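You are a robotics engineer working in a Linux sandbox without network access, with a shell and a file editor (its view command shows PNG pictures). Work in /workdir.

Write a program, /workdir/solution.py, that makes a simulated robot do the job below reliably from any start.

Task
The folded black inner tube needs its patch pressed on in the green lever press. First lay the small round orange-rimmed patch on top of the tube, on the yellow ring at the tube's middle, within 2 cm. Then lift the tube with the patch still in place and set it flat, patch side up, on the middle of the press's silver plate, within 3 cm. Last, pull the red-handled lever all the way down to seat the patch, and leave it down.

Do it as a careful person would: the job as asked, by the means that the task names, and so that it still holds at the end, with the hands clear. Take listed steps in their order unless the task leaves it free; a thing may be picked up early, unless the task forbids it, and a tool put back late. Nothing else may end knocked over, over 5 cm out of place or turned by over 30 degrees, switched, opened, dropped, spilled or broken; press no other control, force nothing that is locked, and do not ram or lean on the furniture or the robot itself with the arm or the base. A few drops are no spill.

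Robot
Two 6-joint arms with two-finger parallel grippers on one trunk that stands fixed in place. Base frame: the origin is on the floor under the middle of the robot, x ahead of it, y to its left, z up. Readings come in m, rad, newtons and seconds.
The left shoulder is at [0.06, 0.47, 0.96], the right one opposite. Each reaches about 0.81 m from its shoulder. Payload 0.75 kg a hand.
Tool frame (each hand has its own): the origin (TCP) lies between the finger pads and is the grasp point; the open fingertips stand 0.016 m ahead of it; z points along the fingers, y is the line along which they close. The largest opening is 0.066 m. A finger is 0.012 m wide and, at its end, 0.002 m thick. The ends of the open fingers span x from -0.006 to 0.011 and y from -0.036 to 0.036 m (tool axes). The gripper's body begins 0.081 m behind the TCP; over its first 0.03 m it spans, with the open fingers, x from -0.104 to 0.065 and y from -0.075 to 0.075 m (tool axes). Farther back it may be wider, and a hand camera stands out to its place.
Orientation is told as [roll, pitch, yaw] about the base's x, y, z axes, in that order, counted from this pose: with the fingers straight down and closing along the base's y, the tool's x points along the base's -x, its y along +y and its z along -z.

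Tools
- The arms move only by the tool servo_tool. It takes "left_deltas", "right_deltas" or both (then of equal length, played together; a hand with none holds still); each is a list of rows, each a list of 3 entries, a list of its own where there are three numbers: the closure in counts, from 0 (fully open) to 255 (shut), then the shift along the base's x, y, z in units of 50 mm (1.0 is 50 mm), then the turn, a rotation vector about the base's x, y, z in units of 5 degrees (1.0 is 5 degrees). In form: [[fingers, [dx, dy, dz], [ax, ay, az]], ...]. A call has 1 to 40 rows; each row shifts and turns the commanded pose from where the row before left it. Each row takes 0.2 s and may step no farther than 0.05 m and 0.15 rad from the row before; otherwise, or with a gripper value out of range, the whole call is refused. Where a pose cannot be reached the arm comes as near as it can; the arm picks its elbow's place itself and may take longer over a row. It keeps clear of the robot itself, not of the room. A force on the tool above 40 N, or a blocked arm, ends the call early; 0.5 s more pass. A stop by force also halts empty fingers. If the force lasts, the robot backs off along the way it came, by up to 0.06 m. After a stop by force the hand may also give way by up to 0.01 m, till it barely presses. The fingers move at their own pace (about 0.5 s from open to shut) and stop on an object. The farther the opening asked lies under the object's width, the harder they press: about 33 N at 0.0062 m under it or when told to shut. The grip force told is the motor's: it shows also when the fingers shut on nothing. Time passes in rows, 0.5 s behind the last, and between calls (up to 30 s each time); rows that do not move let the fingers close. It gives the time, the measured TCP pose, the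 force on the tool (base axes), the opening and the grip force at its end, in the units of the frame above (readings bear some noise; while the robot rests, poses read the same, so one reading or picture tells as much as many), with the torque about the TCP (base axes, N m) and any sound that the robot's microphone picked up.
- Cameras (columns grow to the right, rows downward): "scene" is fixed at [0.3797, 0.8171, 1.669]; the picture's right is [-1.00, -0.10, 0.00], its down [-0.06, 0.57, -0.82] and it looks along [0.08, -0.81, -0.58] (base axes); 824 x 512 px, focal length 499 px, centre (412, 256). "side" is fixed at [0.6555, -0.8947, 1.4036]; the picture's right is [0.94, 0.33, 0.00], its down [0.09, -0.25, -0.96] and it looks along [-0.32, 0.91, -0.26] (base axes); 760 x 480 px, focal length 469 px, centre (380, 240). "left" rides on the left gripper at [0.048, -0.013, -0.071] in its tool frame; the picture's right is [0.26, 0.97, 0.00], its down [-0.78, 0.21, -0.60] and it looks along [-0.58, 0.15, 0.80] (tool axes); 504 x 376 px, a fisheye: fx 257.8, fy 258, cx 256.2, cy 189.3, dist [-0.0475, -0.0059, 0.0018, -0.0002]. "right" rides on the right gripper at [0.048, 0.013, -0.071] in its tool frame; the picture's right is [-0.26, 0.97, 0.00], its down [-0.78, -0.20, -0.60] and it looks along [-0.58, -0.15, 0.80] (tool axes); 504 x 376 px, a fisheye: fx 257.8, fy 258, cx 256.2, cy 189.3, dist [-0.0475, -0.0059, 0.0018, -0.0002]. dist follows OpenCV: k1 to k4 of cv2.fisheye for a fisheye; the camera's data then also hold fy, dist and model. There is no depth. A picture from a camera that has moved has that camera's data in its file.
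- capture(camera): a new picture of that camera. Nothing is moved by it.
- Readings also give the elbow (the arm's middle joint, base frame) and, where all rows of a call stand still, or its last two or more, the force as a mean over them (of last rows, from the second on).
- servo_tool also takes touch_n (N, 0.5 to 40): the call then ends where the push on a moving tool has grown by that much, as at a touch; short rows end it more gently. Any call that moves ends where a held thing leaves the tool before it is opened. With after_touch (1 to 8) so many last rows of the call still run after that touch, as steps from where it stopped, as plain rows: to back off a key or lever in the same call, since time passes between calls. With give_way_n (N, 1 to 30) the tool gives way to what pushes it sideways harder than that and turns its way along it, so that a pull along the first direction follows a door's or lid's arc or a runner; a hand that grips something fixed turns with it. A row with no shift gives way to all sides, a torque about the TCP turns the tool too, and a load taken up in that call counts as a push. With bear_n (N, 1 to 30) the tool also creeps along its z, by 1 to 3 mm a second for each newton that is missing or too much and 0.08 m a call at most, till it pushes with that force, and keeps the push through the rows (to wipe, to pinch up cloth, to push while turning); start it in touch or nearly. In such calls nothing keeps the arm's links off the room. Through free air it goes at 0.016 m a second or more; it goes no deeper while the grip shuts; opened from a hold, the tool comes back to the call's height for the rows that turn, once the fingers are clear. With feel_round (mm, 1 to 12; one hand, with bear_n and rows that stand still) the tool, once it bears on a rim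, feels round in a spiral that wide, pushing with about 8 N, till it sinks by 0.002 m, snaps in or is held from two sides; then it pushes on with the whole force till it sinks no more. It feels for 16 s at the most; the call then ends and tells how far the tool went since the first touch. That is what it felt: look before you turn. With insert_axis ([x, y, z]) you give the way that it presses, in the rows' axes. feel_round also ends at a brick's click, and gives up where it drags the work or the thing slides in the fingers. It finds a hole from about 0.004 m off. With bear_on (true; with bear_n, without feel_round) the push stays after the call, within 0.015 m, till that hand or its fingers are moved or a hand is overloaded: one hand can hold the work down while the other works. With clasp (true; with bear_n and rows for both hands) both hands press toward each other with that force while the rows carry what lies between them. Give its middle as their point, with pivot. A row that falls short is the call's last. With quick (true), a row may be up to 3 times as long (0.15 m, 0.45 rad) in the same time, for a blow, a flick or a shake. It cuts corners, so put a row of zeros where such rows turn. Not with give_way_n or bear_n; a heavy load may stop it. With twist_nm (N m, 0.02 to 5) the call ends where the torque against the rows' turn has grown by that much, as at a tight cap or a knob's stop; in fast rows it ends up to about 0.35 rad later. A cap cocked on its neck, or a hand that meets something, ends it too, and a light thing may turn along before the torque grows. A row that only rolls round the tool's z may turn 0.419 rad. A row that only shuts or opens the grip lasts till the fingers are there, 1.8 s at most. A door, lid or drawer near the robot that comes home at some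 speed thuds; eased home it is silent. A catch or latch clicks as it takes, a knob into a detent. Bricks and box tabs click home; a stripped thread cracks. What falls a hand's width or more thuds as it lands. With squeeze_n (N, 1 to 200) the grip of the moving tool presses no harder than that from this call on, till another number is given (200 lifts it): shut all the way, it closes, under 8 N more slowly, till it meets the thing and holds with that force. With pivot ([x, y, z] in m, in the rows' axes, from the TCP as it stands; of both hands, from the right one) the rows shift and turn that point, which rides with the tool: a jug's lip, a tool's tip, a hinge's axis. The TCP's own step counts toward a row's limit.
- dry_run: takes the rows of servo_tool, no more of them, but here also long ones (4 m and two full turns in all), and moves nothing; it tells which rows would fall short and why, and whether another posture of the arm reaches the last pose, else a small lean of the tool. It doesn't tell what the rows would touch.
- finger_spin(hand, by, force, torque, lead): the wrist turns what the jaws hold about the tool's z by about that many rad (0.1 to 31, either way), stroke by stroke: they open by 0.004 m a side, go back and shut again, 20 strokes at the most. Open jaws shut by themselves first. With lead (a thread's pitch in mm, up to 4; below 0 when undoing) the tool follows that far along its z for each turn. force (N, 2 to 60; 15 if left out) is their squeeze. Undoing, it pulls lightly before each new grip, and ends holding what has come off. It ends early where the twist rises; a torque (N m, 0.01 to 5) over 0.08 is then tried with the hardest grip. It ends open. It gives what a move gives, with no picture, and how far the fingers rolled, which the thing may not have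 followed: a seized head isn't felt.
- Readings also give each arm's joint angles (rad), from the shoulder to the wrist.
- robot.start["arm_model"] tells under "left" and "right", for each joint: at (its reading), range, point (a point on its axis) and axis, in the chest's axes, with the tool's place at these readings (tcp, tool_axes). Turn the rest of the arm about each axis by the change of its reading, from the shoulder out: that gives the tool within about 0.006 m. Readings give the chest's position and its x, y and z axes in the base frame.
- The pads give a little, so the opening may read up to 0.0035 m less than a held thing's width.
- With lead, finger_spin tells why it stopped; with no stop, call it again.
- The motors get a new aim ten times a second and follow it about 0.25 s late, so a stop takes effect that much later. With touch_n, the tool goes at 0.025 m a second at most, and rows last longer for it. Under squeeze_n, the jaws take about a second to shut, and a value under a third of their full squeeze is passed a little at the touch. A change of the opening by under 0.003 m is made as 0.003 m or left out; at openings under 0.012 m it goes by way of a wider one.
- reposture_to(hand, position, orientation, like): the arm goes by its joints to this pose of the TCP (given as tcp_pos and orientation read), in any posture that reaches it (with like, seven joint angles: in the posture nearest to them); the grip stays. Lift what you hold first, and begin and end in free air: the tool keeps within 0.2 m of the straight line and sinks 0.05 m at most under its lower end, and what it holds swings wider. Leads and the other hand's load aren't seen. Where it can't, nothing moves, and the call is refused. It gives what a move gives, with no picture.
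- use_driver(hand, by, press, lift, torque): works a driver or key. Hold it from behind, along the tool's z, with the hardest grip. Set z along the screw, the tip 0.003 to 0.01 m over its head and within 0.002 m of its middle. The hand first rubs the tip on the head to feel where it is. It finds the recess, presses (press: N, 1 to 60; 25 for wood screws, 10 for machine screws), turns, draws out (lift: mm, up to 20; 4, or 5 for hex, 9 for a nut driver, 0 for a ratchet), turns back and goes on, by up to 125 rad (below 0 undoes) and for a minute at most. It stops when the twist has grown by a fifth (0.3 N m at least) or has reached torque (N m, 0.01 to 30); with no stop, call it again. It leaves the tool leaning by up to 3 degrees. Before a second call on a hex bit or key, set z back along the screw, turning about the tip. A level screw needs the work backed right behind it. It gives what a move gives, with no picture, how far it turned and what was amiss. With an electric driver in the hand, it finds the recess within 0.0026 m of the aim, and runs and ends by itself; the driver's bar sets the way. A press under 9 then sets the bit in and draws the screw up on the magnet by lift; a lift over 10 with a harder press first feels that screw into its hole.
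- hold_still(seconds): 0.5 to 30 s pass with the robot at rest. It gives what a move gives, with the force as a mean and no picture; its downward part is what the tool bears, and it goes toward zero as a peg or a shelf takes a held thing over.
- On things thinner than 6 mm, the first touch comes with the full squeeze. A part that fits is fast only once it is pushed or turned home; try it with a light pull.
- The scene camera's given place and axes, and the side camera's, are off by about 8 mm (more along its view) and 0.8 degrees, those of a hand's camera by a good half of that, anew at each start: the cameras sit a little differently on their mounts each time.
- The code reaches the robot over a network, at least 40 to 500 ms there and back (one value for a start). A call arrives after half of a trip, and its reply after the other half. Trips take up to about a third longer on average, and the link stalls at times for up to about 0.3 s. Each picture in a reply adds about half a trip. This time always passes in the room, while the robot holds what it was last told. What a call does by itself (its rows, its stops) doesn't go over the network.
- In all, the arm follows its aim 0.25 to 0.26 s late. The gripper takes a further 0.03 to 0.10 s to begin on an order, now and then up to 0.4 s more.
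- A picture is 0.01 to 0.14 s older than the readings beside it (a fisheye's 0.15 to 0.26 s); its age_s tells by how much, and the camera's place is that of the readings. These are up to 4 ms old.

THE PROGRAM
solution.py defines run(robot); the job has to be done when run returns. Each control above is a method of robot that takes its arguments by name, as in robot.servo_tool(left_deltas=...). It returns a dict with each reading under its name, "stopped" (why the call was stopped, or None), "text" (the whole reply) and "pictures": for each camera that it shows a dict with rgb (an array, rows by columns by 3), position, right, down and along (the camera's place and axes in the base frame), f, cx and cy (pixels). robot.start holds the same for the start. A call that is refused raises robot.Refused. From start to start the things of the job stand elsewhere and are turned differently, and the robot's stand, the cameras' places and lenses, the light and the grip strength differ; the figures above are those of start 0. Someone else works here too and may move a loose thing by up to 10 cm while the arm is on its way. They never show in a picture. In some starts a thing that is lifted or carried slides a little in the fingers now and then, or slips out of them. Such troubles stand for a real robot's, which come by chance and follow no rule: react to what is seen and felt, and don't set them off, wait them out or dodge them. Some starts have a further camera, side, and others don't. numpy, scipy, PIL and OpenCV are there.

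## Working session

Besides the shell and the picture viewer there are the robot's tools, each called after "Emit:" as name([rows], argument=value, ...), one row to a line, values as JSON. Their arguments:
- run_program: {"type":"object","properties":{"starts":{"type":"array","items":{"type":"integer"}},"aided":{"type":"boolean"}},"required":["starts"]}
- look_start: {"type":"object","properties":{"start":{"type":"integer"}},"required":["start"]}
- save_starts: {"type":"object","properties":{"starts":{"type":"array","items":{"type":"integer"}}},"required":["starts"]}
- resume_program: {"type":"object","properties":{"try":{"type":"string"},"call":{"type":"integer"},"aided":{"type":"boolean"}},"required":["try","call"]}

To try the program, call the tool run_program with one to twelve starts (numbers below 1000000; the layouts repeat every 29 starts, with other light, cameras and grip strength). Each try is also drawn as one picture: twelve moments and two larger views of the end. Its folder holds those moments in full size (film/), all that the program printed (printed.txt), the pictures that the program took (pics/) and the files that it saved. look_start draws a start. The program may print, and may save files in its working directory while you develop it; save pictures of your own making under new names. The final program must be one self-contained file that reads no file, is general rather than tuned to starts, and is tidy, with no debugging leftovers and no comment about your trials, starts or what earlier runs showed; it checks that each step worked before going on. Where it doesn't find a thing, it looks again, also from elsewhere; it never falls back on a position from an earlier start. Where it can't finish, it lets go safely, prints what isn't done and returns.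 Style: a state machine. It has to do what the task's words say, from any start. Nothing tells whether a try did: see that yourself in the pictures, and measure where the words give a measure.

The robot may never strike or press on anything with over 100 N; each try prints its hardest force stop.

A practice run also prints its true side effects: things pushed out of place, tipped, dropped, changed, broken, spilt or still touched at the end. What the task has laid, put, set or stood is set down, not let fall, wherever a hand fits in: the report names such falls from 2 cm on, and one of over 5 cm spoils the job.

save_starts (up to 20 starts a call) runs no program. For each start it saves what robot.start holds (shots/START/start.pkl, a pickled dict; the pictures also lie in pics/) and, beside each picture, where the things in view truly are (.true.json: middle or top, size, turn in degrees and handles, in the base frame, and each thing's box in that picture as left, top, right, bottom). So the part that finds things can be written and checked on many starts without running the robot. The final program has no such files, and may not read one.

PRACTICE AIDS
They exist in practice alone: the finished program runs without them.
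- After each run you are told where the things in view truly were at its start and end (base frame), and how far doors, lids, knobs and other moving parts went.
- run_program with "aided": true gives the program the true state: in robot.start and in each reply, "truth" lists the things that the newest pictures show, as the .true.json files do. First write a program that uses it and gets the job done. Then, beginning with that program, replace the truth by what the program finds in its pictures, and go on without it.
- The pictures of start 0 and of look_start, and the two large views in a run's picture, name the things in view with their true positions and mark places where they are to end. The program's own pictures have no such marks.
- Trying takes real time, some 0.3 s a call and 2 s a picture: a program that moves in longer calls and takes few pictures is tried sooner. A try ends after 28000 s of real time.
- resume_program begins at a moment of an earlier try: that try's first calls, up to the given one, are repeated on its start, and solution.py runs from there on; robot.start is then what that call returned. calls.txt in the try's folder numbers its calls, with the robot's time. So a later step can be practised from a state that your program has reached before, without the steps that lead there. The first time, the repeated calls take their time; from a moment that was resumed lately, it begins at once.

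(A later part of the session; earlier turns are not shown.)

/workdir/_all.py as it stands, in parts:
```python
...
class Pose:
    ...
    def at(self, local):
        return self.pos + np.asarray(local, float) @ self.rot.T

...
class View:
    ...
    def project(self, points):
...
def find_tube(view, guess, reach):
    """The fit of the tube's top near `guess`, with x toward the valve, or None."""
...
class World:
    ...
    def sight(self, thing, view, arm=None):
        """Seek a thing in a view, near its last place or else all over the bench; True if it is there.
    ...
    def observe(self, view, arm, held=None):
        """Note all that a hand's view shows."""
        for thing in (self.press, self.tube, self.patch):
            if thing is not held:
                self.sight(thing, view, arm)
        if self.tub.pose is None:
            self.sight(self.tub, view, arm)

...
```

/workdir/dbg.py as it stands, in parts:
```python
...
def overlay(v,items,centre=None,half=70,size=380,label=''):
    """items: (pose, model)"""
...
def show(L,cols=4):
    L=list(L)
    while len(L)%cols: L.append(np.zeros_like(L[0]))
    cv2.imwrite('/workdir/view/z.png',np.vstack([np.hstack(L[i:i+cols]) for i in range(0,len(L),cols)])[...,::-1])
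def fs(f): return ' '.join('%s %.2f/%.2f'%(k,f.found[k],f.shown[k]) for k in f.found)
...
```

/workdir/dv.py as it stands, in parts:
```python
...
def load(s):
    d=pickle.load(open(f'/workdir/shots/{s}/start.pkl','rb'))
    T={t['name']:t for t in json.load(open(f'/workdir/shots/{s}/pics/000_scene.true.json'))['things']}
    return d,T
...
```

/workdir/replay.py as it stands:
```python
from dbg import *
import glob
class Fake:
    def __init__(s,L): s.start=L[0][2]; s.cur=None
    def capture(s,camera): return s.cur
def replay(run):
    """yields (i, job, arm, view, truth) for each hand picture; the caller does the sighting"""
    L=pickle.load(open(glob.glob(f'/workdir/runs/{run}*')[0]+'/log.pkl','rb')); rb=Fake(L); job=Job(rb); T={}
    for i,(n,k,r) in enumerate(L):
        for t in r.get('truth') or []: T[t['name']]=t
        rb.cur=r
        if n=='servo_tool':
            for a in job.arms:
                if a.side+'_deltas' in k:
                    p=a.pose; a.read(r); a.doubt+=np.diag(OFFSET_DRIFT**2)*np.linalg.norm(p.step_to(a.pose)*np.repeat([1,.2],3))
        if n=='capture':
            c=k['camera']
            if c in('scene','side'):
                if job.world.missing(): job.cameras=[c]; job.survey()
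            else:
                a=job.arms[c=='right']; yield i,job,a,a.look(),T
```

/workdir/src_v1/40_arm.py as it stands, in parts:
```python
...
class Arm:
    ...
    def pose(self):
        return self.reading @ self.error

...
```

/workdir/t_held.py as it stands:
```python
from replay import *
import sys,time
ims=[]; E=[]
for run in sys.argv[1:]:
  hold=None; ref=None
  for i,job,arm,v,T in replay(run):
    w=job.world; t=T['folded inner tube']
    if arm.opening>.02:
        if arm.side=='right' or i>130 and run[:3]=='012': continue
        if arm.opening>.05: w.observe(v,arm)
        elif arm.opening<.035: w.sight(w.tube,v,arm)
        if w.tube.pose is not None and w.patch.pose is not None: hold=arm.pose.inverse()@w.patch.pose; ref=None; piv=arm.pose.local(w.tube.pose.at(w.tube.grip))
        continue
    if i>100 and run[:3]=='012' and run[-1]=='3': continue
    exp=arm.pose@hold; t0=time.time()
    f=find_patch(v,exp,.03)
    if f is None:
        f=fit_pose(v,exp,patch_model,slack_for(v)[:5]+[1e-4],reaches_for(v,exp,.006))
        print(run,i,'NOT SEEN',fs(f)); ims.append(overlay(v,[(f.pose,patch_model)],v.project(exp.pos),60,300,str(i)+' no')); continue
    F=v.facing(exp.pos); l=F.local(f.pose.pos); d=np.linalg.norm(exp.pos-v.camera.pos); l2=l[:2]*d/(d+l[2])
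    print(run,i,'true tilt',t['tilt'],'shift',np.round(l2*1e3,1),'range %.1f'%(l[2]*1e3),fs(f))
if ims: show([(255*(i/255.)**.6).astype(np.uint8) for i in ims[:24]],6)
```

View /workdir/view/z.png

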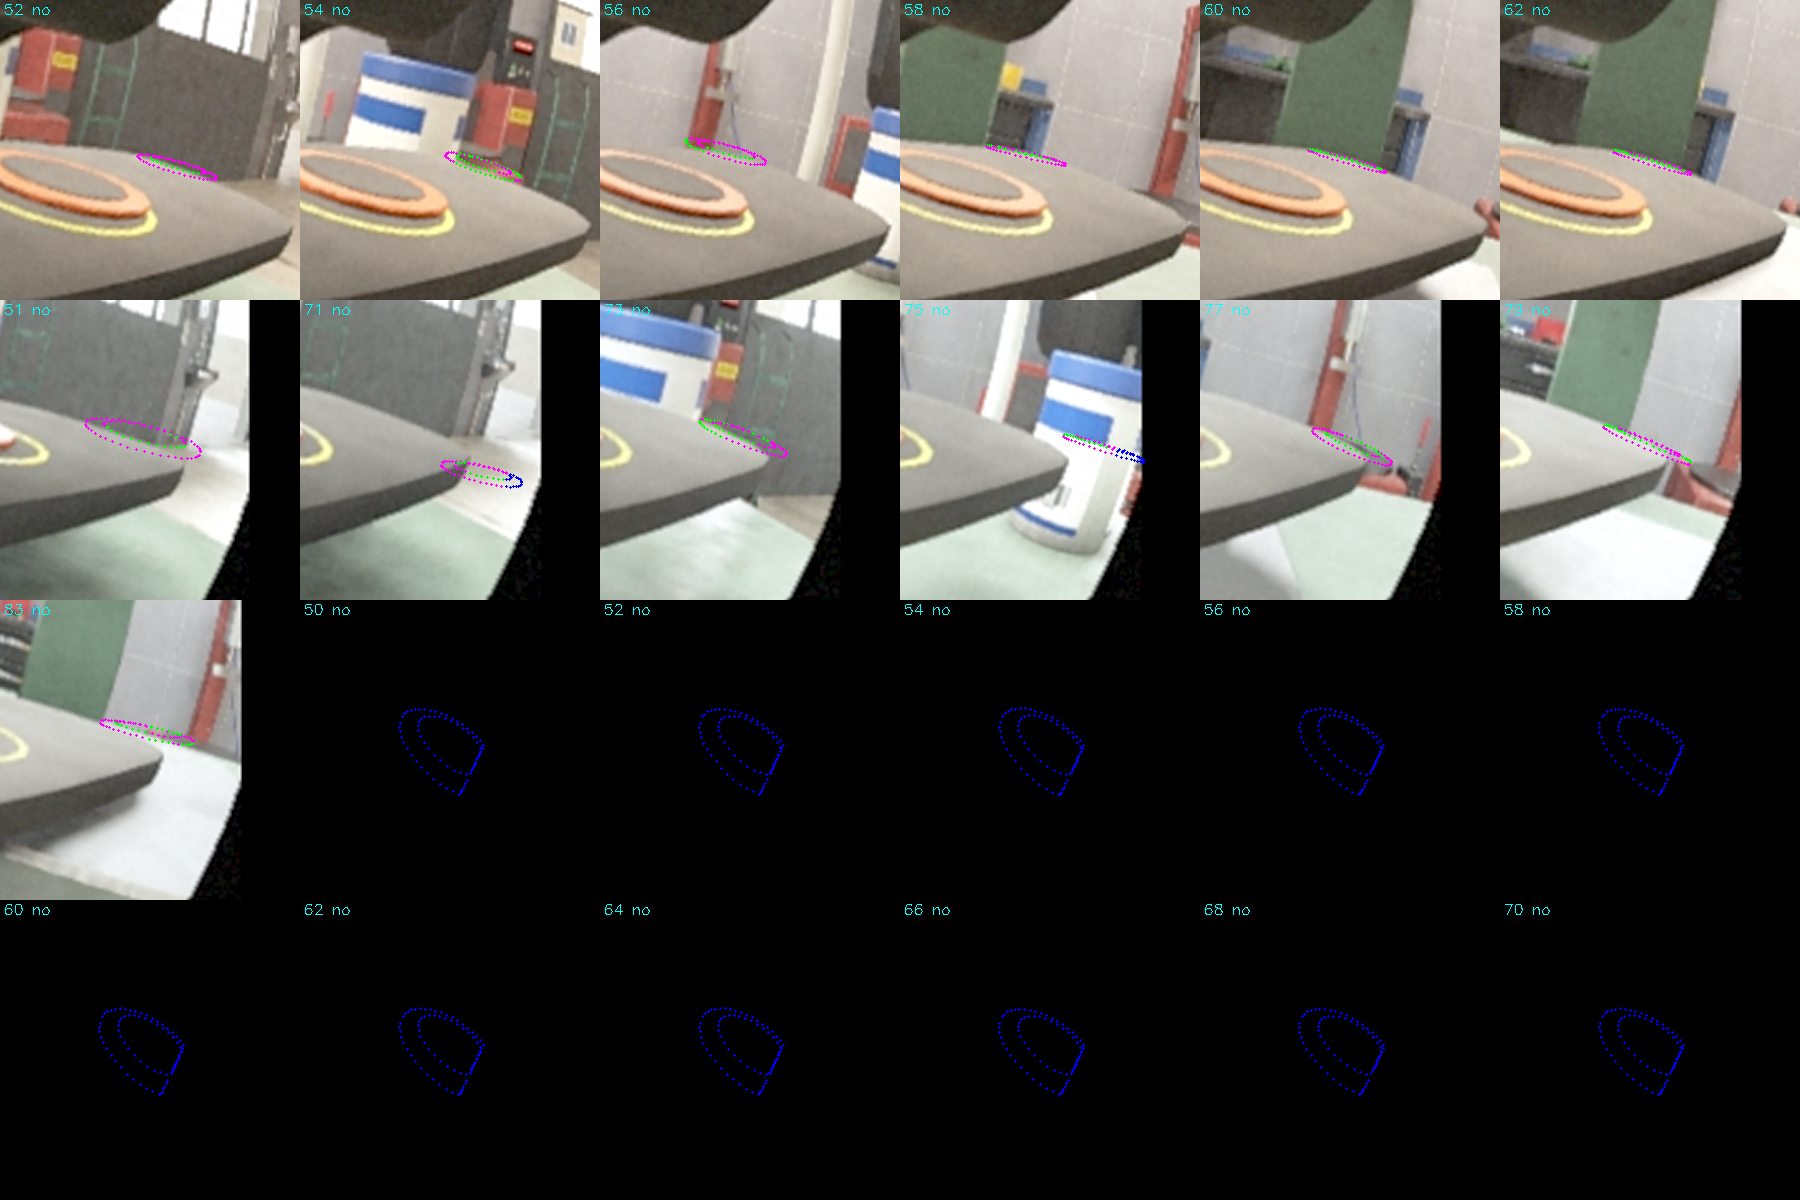

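```bash
cd /workdir && sed -i 's/hold=arm.pose.inverse()@w.patch.pose;/hold=arm.pose.inverse()@w.tube.pose;/' t_held.py && python3 t_held.py 012_start0 012_start1 012_start2 012_start3 010_start0
```

```text
012_start0 52 true tilt 1 shift [3.6 1.7] range 1.7 rim 1.00/1.00 core 0.69/1.00
012_start0 54 true tilt 2 shift [4.2 1.9] range 1.6 rim 1.00/1.00 core 0.62/1.00
012_start0 56 NOT SEEN rim 1.00/1.00 core 0.59/1.00
012_start0 58 true tilt 1 shift [4.5 2. ] range 1.4 rim 1.00/1.00 core 0.66/1.00
012_start0 60 true tilt 1 shift [4.4 1.9] range 2.5 rim 1.00/1.00 core 0.66/1.00
012_start0 62 true tilt 0 shift [4.8 2. ] range 2.9 rim 1.00/1.00 core 0.66/1.00
012_start1 51 NOT SEEN rim 0.50/1.00 core 0.34/1.00
012_start1 71 NOT SEEN rim 0.50/1.00 core 0.34/1.00
012_start1 73 true tilt 2 shift [10.2  2.9] range -5.1 rim 0.92/1.00 core 1.00/1.00
012_start1 75 true tilt 2 shift [10.4  3.6] range -5.5 rim 1.00/1.00 core 0.69/1.00
012_start1 77 true tilt 1 shift [10.5  3.1] range -5.7 rim 0.96/1.00 core 0.88/1.00
012_start1 79 true tilt 2 shift [10.3  3.3] range -6.0 rim 1.00/1.00 core 0.84/1.00
012_start1 81 true tilt 4 shift [11.9  2. ] range -4.7 rim 1.00/1.00 core 0.72/1.00
012_start1 83 true tilt 4 shift [11.3  3.4] range -3.4 rim 1.00/1.00 core 0.75/1.00
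012_start2 76 true tilt 0 shift [0.8 2.7] range -1.5 rim 1.00/1.00 core 0.81/1.00
012_start2 78 true tilt 2 shift [0.9 1.9] range -1.3 rim 1.00/1.00 core 0.97/1.00
012_start2 80 true tilt 2 shift [1.2 2.2] range -1.4 rim 1.00/1.00 core 0.72/1.00
012_start2 82 true tilt 1 shift [1.3 2. ] range -2.1 rim 0.88/1.00 core 0.94/1.00
012_start2 84 true tilt 1 shift [1.2 2.3] range -2.2 rim 1.00/1.00 core 0.88/1.00
012_start2 86 true tilt 0 shift [1.7 1.2] range -1.2 rim 1.00/1.00 core 0.94/1.00
012_start3 50 true tilt 0 shift [4.2 2.6] range -0.1 rim 0.96/1.00 core 0.62/1.00
012_start3 52 true tilt 1 shift [4.3 1.8] range -0.7 rim 0.60/1.00 core 1.00/1.00
012_start3 54 true tilt 1 shift [3.8 2.4] range 0.4 rim 0.85/1.00 core 0.97/1.00
012_start3 56 NOT SEEN rim 0.88/1.00 core 0.12/1.00
012_start3 58 NOT SEEN rim 0.81/1.00 core 0.12/1.00
012_start3 60 true tilt 1 shift [3.3 2. ] range -0.3 rim 0.96/1.00 core 0.66/1.00
012_start3 62 NOT SEEN rim 0.79/1.00 core 0.06/1.00
012_start3 64 NOT SEEN rim 0.79/1.00 core 0.00/1.00
012_start3 66 NOT SEEN rim 0.79/1.00 core 0.00/1.00
012_start3 68 true tilt 0 shift [3.  1.8] range -0.9 rim 1.00/1.00 core 0.62/1.00
012_start3 70 true tilt 1 shift [3.3 2.1] range 0.4 rim 1.00/1.00 core 0.62/1.00
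012_start3 72 true tilt 0 shift [-0.1 -0.9] range -2.6 rim 0.98/1.00 core 0.66/1.00
012_start3 74 true tilt 0 shift [-0.3 -0.6] range -2.8 rim 0.98/1.00 core 0.69/1.00
012_start3 76 true tilt 0 shift [ 0.8 -0.9] range -0.8 rim 1.00/1.00 core 0.75/1.00
012_start3 81 NOT SEEN rim 0.79/1.00 core 0.06/1.00
012_start3 83 NOT SEEN rim 0.77/1.00 core 0.03/1.00
012_start3 85 NOT SEEN rim 0.62/1.00 core 0.47/1.00
012_start3 90 NOT SEEN rim 0.73/1.00 core 0.03/1.00
012_start3 92 NOT SEEN rim 0.75/1.00 core 0.03/1.00
012_start3 94 NOT SEEN rim 0.60/1.00 core 0.09/1.00
012_start3 99 NOT SEEN rim 0.75/1.00 core 0.00/1.00
010_start0 77 NOT SEEN rim 0.27/0.75 core 0.22/0.88
010_start0 79 NOT SEEN rim 0.06/0.81 core 0.56/0.97
010_start0 81 NOT SEEN rim 0.33/0.56 core 0.16/0.56
010_start0 83 NOT SEEN rim 0.00/0.56 core 0.28/0.56
010_start0 85 NOT SEEN rim 0.00/1.00 core 0.50/1.00
010_start0 87 NOT SEEN rim 0.12/0.81 core 0.34/1.00
010_start0 89 true tilt 0 shift [-26.2  -6.4] range -21.1 rim 1.00/1.00 core 0.81/1.00
010_start0 111 NOT SEEN rim 0.00/0.08 core 0.00/0.00
```

View /workdir/view/z.png

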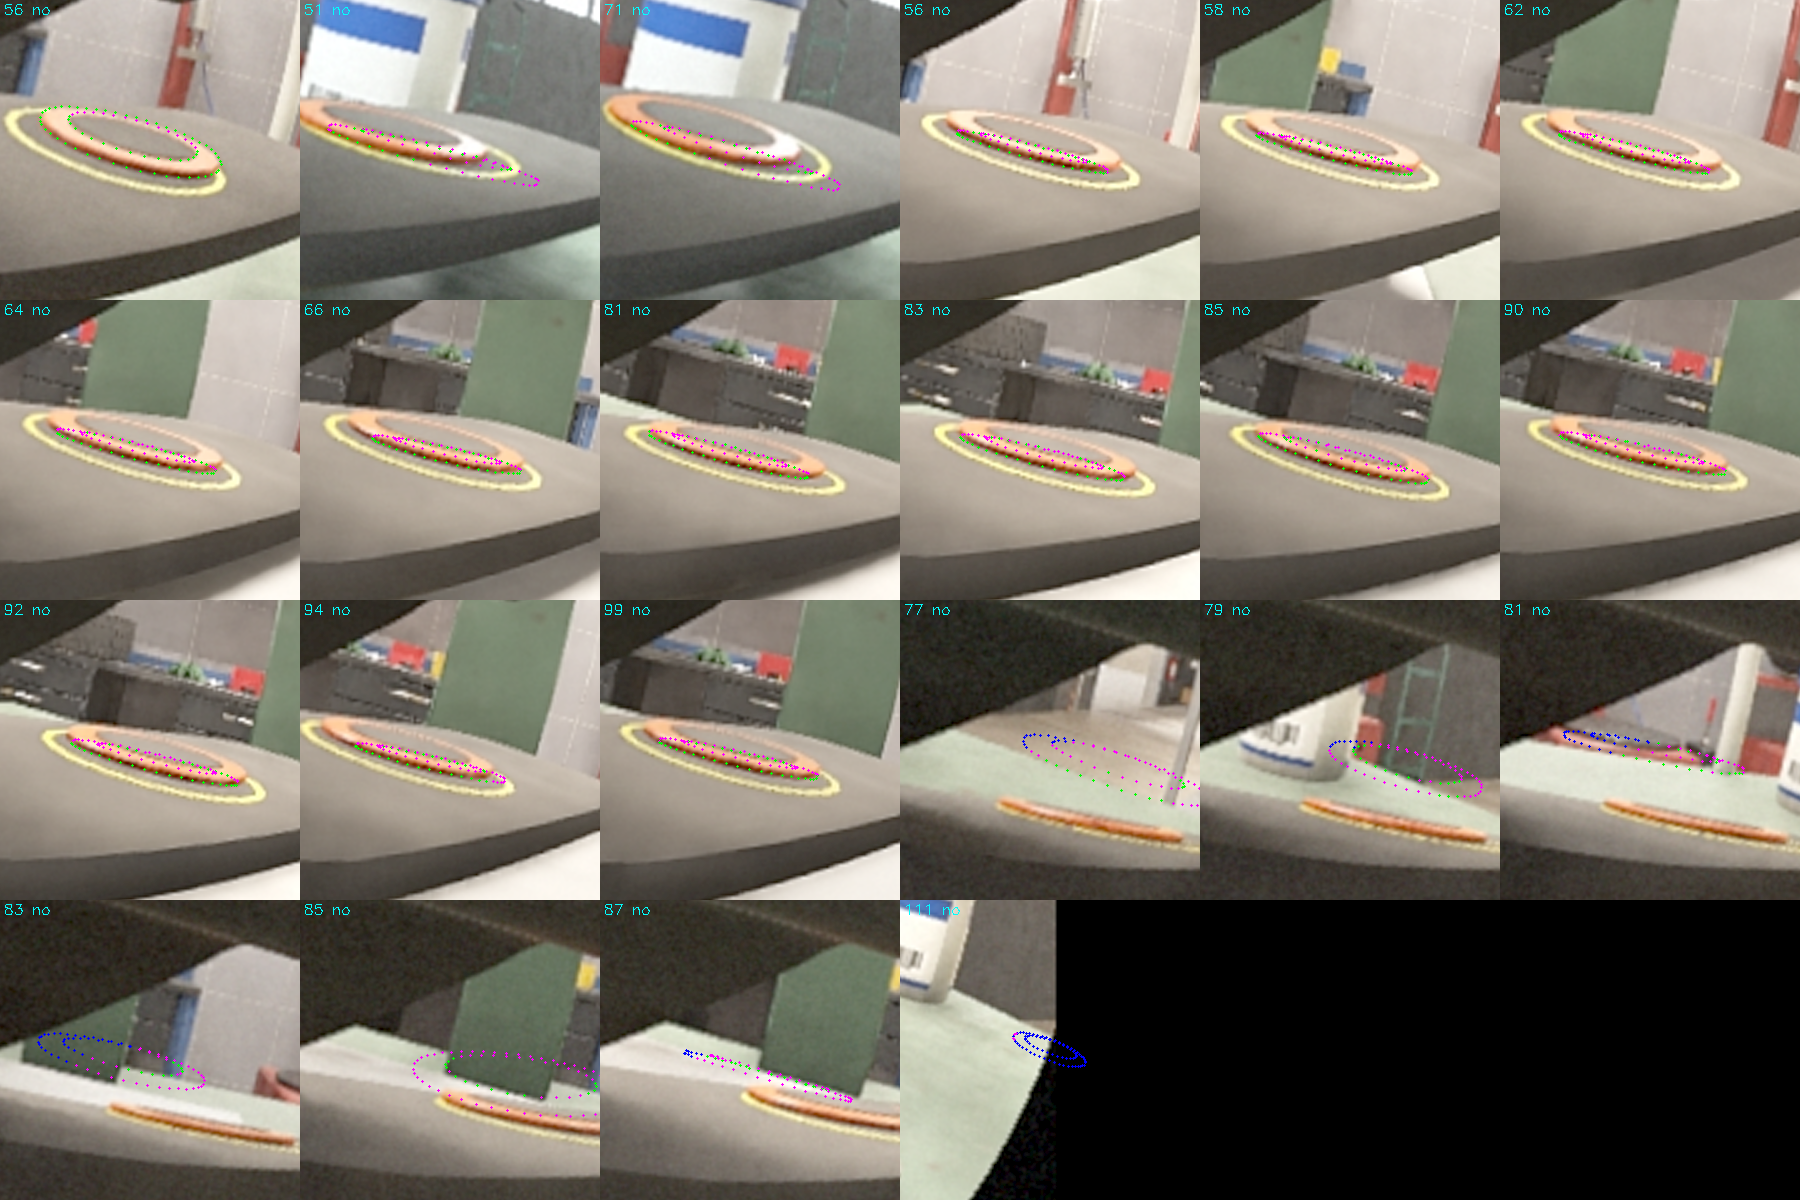

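```bash
cd /workdir && for s in 0 1 2 3; do echo == $s; awk '/PICK tube/{exit} {print}' runs/012_start$s/trace.txt | grep -v "saw press\|no press" | cut -c1-170; done
```

```text
== 0
  0   0.0 SURVEY 
  1   0.0    saw tube err [1.4, 2.0]
  1   0.0    saw patch err [3.6, -1.1]
  1   0.0 INSPECT 
  3   6.8    saw tube err [0.3, -0.9] cam [-3.0, -5.0, 8.0]
  3   6.8    saw patch err [3.3, -1.5] cam [1.0, -0.0, -1.0]
  5  10.8    saw tube err [-3.0, -1.2] cam [-0.0, -0.0, 1.0]
  5  10.8    saw patch err [-4.2, -3.3] cam [0.0, 0.0, -4.0]
  5  10.8 PICK patch right tilt 44 az 29 cost 0.08 
  8  14.5    saw patch err [-5.8, -5.5] cam [-0.0, -0.0, -2.0] tip [-22.2, 0.3, 39.1] roll 0.1
 10  16.2    saw patch err [-5.1, -6.2] cam [0.0, -1.0, 1.0] tip [-17.9, 0.1, 10.5] roll -0.1
 12  17.9    saw patch err [-5.0, -6.8] cam [0.0, -0.0, 0.0] tip [-5.9, -0.7, 4.1] roll -0.5
 14  19.7    saw patch err [-3.4, -7.2] cam [0.0, -1.0, 0.0] tip [1.2, -0.1, -1.0] roll -0.2
 14  19.7 LIFT 
 18  25.4    no tube  held-goal [93.7, -159.3, 18.6] tilt 0.1 sag 1.0 w 42.5 z 0.909 true 0.908 1
 18  25.4 CARRY patch right tilt 44 az 29 cost 0.08 
 20  28.9    saw tube err [-2.5, -6.3] cam [0.0, 0.0, 2.0] held-goal [61.2, -99.7, 21.9] tilt 1.2 sag 0.8 w 42.5 z 0.912 true 0.908 1
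 22  32.4    saw tube err [-1.1, -4.5] cam [0.0, 0.0, 0.0] held-goal [25.6, -44.1, 23.9] tilt 0.4 sag 0.7 w 42.5 z 0.914 true 0.911 0
 24  35.5    saw tube err [0.9, -3.7] cam [0.0, -0.0, 0.0] held-goal [-4.2, 3.7, 17.6] tilt 0.5 sag 0.9 w 42.5 z 0.908 true 0.904 0
 24  35.5 SET_DOWN 
 26  37.3    saw tube err [1.3, -3.9] cam [0.0, -0.0, -0.0] held-goal [-2.2, 3.0, 9.5] tilt 0.4 sag 0.9 w 42.5 z 0.899 true 0.896 0
 28  39.4    saw tube err [1.4, -4.0] cam [0.0, -0.0, -0.0] held-goal [0.8, 0.6, 1.6] tilt 0.6 sag 0.1 w 42.5 z 0.892 true 0.888 0
 28  39.4 WITHDRAW w 42.5
 32  45.4 INSPECT 
 34  47.1    saw tube err [-1.5, -1.7] cam [-1.0, -0.0, 1.0]
 34  47.1    saw patch err [-0.9, -0.8] cam [1.0, 2.0, -1.0]
 35  54.2 INSPECT 
 37  57.6    saw tube err [2.3, -1.6] cam [0.0, 0.0, -0.0]
 37  57.6    no patch 
 39  62.3    saw tube err [-0.1, -0.8] cam [-1.0, -0.0, 0.0] tip [-23.6, -60.0, 95.9] roll 0.1
 39  62.3    saw patch err [-0.0, -1.1] cam [1.0, -0.0, -0.0]
== 1
  0   0.0 SURVEY 
  1   0.0    saw tube err [3.1, 3.0]
  1   0.0    saw patch err [4.0, 7.3]
  1   0.0 INSPECT 
  3   7.7    saw tube err [3.8, 0.1] cam [-1.0, -2.0, 3.0]
  3   7.7    saw patch err [6.8, -0.0] cam [1.0, -0.0, -2.0]
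  5  12.1    saw tube err [1.0, -0.8] cam [0.0, -6.0, 3.0]
  5  12.1    saw patch err [3.6, 1.1] cam [0.0, 1.0, -2.0]
  5  12.1 PICK patch right tilt 50 az 47 cost 0.26 
  8  17.2    saw patch err [1.6, -0.8] cam [-2.0, -1.0, -3.0] tip [-30.0, 1.8, 38.7] roll 1.2
 10  19.6    saw patch err [1.3, -1.1] cam [-1.0, -0.0, 1.0] tip [-19.7, -1.3, 13.9] roll 0.7
 12  21.8    saw patch err [2.1, -0.3] cam [-0.0, -0.0, 1.0] tip [-7.6, 0.8, 7.0] roll -0.3
 14  24.0    saw patch err [2.4, -0.3] cam [-0.0, -0.0, 0.0] tip [-0.1, 0.3, -0.3] roll 0.1
 14  24.0 LIFT 
 18  30.5    saw tube err [2.8, 0.8] cam [0.0, 0.0, 2.0] held-goal [27.2, -153.8, 19.6] tilt 0.3 sag 0.6 w 42.0 z 0.910 true 0.907 0
 18  30.5 CARRY patch right tilt 50 az 47 cost 0.26 
 20  34.1    saw tube err [4.4, 3.8] cam [0.0, 0.0, 1.0] held-goal [16.2, -109.0, 21.5] tilt 0.6 sag 0.2 w 42.0 z 0.911 true 0.907 1
 22  37.7    saw tube err [5.1, 2.8] cam [0.0, -0.0, -1.0] held-goal [8.5, -51.3, 16.7] tilt 0.8 sag 0.3 w 42.0 z 0.907 true 0.903 1
 24  40.9    saw tube err [4.9, 1.4] cam [-0.0, 0.0, -1.0] held-goal [-1.8, -1.5, 13.6] tilt 0.5 sag 0.3 w 42.0 z 0.904 true 0.9 1
 24  40.9 SET_DOWN 
 26  43.5    saw tube err [6.5, 2.1] cam [-0.0, 0.0, 0.0] held-goal [-0.7, 1.2, 2.2] tilt 0.8 sag 0.4 w 42.0 z 0.892 true 0.888 0
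 26  43.5 WITHDRAW w 42.0
 29  50.4 INSPECT 
 31  52.8    saw tube err [1.2, -0.5] cam [-1.0, -1.0, 1.0]
 31  52.8    saw patch err [1.2, 0.8] cam [1.0, 1.0, -1.0]
 32  60.0 INSPECT 
 34  63.6    saw tube err [1.7, -4.1] cam [-0.0, -0.0, 0.0]
 34  63.6    no patch 
 36  68.2    saw tube err [1.1, -1.2] cam [0.0, 0.0, -1.0]
 36  68.2    saw patch err [0.8, -0.7] cam [1.0, -0.0, -1.0]
== 2
  0   0.0 SURVEY 
  1   0.0    no tube 
  1   0.0    saw patch err [-3.1, -14.7]
  2   0.0    saw tube err [3.4, 6.3]
  2   0.0 INSPECT 
  4   9.2    saw tube err [7.3, 0.3] cam [-10.0, -14.0, 11.0]
  4   9.2    saw patch err [8.1, 5.5] cam [2.0, 4.0, -8.0]
  6  13.1    no tube 
  6  13.1    saw patch err [2.5, 4.3] cam [1.0, 1.0, -3.0]
  6  13.1 PICK patch right tilt 30 az 36 cost 0.95 RELAY
  9  18.8    saw patch err [2.0, 4.4] cam [-0.0, -0.0, 0.0] tip [-23.4, -2.3, 42.1] roll -0.0
 11  21.2    saw patch err [2.0, 4.8] cam [-0.0, -0.0, 0.0] tip [-9.6, -0.7, 24.1] roll 0.4
 13  23.5    saw patch err [2.3, 5.0] cam [-0.0, 0.0, 1.0] tip [-2.4, 0.4, 9.4] roll 0.3
 15  25.7    saw patch err [2.6, 5.1] cam [-0.0, -0.0, 0.0] tip [-0.7, 0.7, -1.0] roll -0.3
 15  25.7 LIFT 
 19  32.0    no tube  held-goal [10.9, -39.0, 28.8] tilt 0.2 sag 0.4 w 41.9 z 0.909 true 0.909 1
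 19  32.0 CARRY patch right tilt 30 az 36 cost 0.95 RELAY
 21  34.8    no tube  held-goal [1.9, -3.0, 32.1] tilt 0.5 sag 0.4 w 41.9 z 0.912 true 0.912 1
 21  34.8 SET_DOWN 
 23  38.0    no tube  held-goal [1.7, 1.3, 2.4] tilt 0.6 sag 0.3 w 41.9 z 0.883 true 0.881 1
 23  38.0 WITHDRAW w 41.9
 26  43.7 INSPECT 
 28  46.1    no tube 
 28  46.1    saw patch err [1.4, 4.0] cam [-0.0, -0.0, -1.0]
 30  49.1    saw tube err [-0.6, 2.3] cam [-6.0, -7.0, 3.0]
 30  49.1    saw patch err [0.9, 5.5] cam [1.0, 0.0, -2.0]
 31  56.1 INSPECT 
 33  60.1    saw tube err [0.6, -1.0] cam [0.0, 1.0, -0.0]
 33  60.1    saw patch err [2.5, -7.9] cam [-0.0, -1.0, 0.0]
 35  65.5    saw tube err [-1.9, -0.3] cam [1.0, -0.0, 4.0]
 35  65.5    saw patch err [-1.9, -0.6] cam [0.0, -1.0, -1.0]
 35  65.5 PICK patch left tilt 44 az -62 cost 0.29 
 38  70.6    saw patch err [-5.2, 2.1] cam [-1.0, 0.0, -2.0] tip [-22.2, -3.8, 31.1] roll -0.4
 40  72.8    saw patch err [-5.5, 0.7] cam [-0.0, -0.0, 1.0] tip [-15.0, -1.1, 15.1] roll -0.7
 42  75.0    saw patch err [-5.3, 0.5] cam [-0.0, -0.0, 0.0] tip [-6.2, 3.5, 2.2] roll -0.1
 44  77.0    saw patch err [-5.3, -0.0] cam [-0.0, -0.0, 0.0] tip [-3.9, 0.4, 2.8] roll 0.1
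 46  79.0    saw patch err [-5.6, 0.3] cam [-0.0, -0.0, 0.0] tip [-2.3, -0.9, -0.3] roll -0.1
 46  79.0 LIFT 
 50  85.4    no tube  held-goal [-31.2, -141.1, 21.2] tilt 0.3 sag 0.2 w 41.9 z 0.911 true 0.911 0
 50  85.4 CARRY patch left tilt 44 az -62 cost 0.29 
 52  89.4    saw tube err [-4.0, -0.8] cam [-0.0, -0.0, 2.0] held-goal [-13.5, -73.9, 27.5] tilt 0.9 sag 0.3 w 41.9 z 0.918 true 0.914 0
 54  93.5    saw tube err [-3.7, -0.7] cam [1.0, 0.0, -2.0] held-goal [1.9, 0.4, 21.1] tilt 0.5 sag 0.2 w 41.9 z 0.911 true 0.908 0
 54  93.5 SET_DOWN 
 56  96.5    saw tube err [-3.5, -0.7] cam [0.0, -0.0, -0.0] held-goal [2.0, 3.0, 7.3] tilt 1.6 sag 0.2 w 41.9 z 0.897 true 0.894 1
 58  98.9    saw tube err [-1.8, -0.6] cam [0.0, 0.0, -0.0] held-goal [-0.9, 2.2, 1.0] tilt 0.8 sag 0.2 w 41.9 z 0.891 true 0.888 0
 58  98.9 WITHDRAW w 41.9
 61 105.4 INSPECT 
 63 107.8    saw tube err [-1.2, -0.6] cam [-1.0, 1.0, 1.0]
 63 107.8    saw patch err [-1.0, 0.1] cam [1.0, -0.0, -1.0]
== 3
  0   0.0 SURVEY 
  1   0.0    saw tube err [1.1, 3.8]
  1   0.0    saw patch err [3.3, 5.6]
  1   0.0 INSPECT 
  3   7.1    saw tube err [0.8, 0.9] cam [-0.0, -0.0, 0.0]
  3   7.1    no patch 
  5  10.3    saw tube err [-0.8, 2.0] cam [-1.0, -0.0, 0.0]
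  5  10.3    saw patch err [-2.8, 4.2] cam [-1.0, 2.0, -4.0]
  5  10.3 PICK patch right tilt 22 az 54 cost 0.00 
  8  14.1    saw patch err [-4.8, 4.1] cam [-0.0, 0.0, -3.0] tip [-16.7, -0.9, 35.7] roll 0.0
 10  15.4    saw patch err [-4.5, 4.2] cam [0.0, -0.0, 1.0] tip [-9.0, -0.5, 22.5] roll 0.2
 12  16.7    saw patch err [-4.5, 4.9] cam [0.0, 0.0, 1.0] tip [-0.5, -1.9, 12.3] roll -0.1
 14  18.2    saw patch err [-3.9, 4.5] cam [0.0, -0.0, 1.0] tip [2.6, -0.4, -1.0] roll 0.1
 14  18.2 LIFT 
 18  23.0    no tube  held-goal [-163.1, -10.5, 19.8] tilt 0.1 sag 0.6 w 41.8 z 0.910 true 0.91 0
 18  23.0 CARRY patch right tilt 22 az 54 cost 0.00 
 20  25.8    saw tube err [-0.0, 6.6] cam [-0.0, 0.0, 2.0] held-goal [-109.5, -11.2, 17.6] tilt 0.4 sag 0.7 w 41.8 z 0.908 true 0.905 0
 22  28.4    saw tube err [-1.1, 3.1] cam [-0.0, 0.0, 1.0] held-goal [-54.0, -4.6, 15.8] tilt 0.3 sag 0.8 w 41.8 z 0.906 true 0.902 0
 24  31.3    saw tube err [-1.3, 2.9] cam [0.0, 0.0, 1.0] held-goal [0.3, 1.3, 16.9] tilt 0.3 sag 0.6 w 41.8 z 0.907 true 0.902 1
 24  31.3 SET_DOWN 
 26  33.2    saw tube err [-1.5, 3.2] cam [-0.0, 0.0, 0.0] held-goal [3.5, 1.2, 2.4] tilt 0.6 sag 0.6 w 41.8 z 0.892 true 0.888 0
 26  33.2 WITHDRAW w 41.8
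 30  39.2 INSPECT 
 32  41.2    saw tube err [0.3, 2.4] cam [0.0, -1.0, 0.0]
 32  41.2    saw patch err [-0.7, 4.6] cam [-0.0, 1.0, -1.0]
 33  47.4 INSPECT 
 35  50.6    no tube 
 35  50.6    no patch 
 37  56.9    saw tube err [-1.2, -2.3] cam [0.0, -0.0, 2.0] tip [-21.6, -46.9, 98.6] roll 0.7
 37  56.9    saw patch err [-2.3, -1.3] cam [-0.0, 0.0, -0.0]
```

```bash
cd /workdir && python3 - <<'E'
import pickle,numpy as np
for s in (0,1,2,3):
    L=pickle.load(open(f'/workdir/runs/012_start{s}/log.pkl','rb')); T={}; last=None
    print('==',s)
    for i,(n,k,r) in enumerate(L[:100]):
        for t in r.get('truth') or []: T[t['name']]=t
        p,t=T['tube patch'],T['folded inner tube']
        d=np.round((np.array(p['centre'])-t['centre'])[:2]*1e3)
        if np.hypot(*d)<30 and (last is None or np.abs(d-last).max()>=2): print(i,n,d,p['foot_top_z'],t['foot_top_z'],t['tilt'],t['yaw']); last=d
print(p,t)
E
```

```text
== 0
23 servo_tool [0. 2.] [0.904, 0.906] [0.88, 0.915] 0 90.0
27 servo_tool [ 5. -1.] [0.888, 0.89] [0.88, 0.915] 0 90.0
53 servo_tool [5. 1.] [0.937, 0.942] [0.928, 0.968] 2 108.0
57 servo_tool [4. 3.] [0.935, 0.937] [0.926, 0.963] 1 142.0
== 1
23 servo_tool [1. 5.] [0.9, 0.903] [0.88, 0.915] 0 90.0
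25 servo_tool [4. 8.] [0.888, 0.89] [0.88, 0.915] 0 90.0
72 servo_tool [2. 8.] [0.938, 0.942] [0.93, 0.968] 2 111.0
74 servo_tool [0. 9.] [0.939, 0.943] [0.929, 0.97] 2 126.0
76 servo_tool [-2.  8.] [0.935, 0.938] [0.927, 0.964] 1 140.0
78 servo_tool [-5.  7.] [0.941, 0.945] [0.932, 0.972] 2 152.0
== 2
53 servo_tool [ 4. -2.] [0.908, 0.91] [0.88, 0.915] 0 90.0
55 servo_tool [4. 1.] [0.894, 0.897] [0.88, 0.915] 0 90.0
57 servo_tool [ 2. -1.] [0.888, 0.89] [0.88, 0.915] 0 90.0
79 servo_tool [2. 1.] [0.933, 0.936] [0.924, 0.962] 2 123.0
== 3
23 servo_tool [4. 0.] [0.902, 0.905] [0.88, 0.915] 0 90.0
25 servo_tool [7. 0.] [0.888, 0.89] [0.88, 0.915] 0 90.0
53 servo_tool [7. 2.] [0.937, 0.94] [0.929, 0.966] 1 113.0
55 servo_tool [6. 4.] [0.941, 0.945] [0.93, 0.972] 2 127.0
59 servo_tool [4. 6.] [0.931, 0.934] [0.921, 0.961] 1 149.0
73 servo_tool [2. 6.] [0.908, 0.91] [0.9, 0.935] 0 158.0
80 servo_tool [4. 5.] [0.908, 0.913] [0.9, 0.939] 2 148.0
{'name': 'tube patch', 'centre': [0.444, 0.233, 0.909], 'size': [0.044, 0.044, 0.002], 'yaw': 24.0, 'tilt': 0, 'foot_top_z': [0.908, 0.91]} {'name': 'folded inner tube', 'centre': [0.439, 0.227, 0.918], 'size': [0.2, 0.085, 0.035], 'yaw': 148.0, 'tilt': 0, 'foot_top_z': [0.9, 0.935]}
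```

```bash
cd /workdir && cat > t_shape.py <<'E'
from replay import *
ims=[]
for run,idx in (('011_start0',(18,22)),('011_start10',(5,12)),('011_start13',(20,)),('011_start5',(101,))):
  for i,job,arm,v,T in replay(run):
    w=job.world
    if i>max(idx): break
    if arm.opening>.05: w.observe(v,arm)
    elif arm.opening>.02: w.sight(w.tube,v,arm)
    if i in idx:
        f=find_tube(v,w.tube.pose,.05); print(fs(f))
        ims.append(overlay(v,[(f.pose,tube_model)],v.project(f.pose.at([.03,0,0])),150,660,run+' '+str(i)))
show([(255*(i/255.)**.55).astype(np.uint8) for i in ims],3)
E
python3 t_shape.py
```

```text
outline 0.42/0.65 ring 0.25/0.25 valve 1.00/1.00
outline 0.53/0.72 ring 0.40/0.40 valve 1.00/1.00
outline 0.81/0.88 ring 1.00/1.00 valve 0.92/1.00
outline 0.32/0.83 ring 0.69/0.77 valve 0.83/1.00
outline 0.57/0.74 ring 0.52/0.58 valve 0.96/1.00
outline 0.53/0.71 ring 0.62/0.62 valve 1.00/1.00
```

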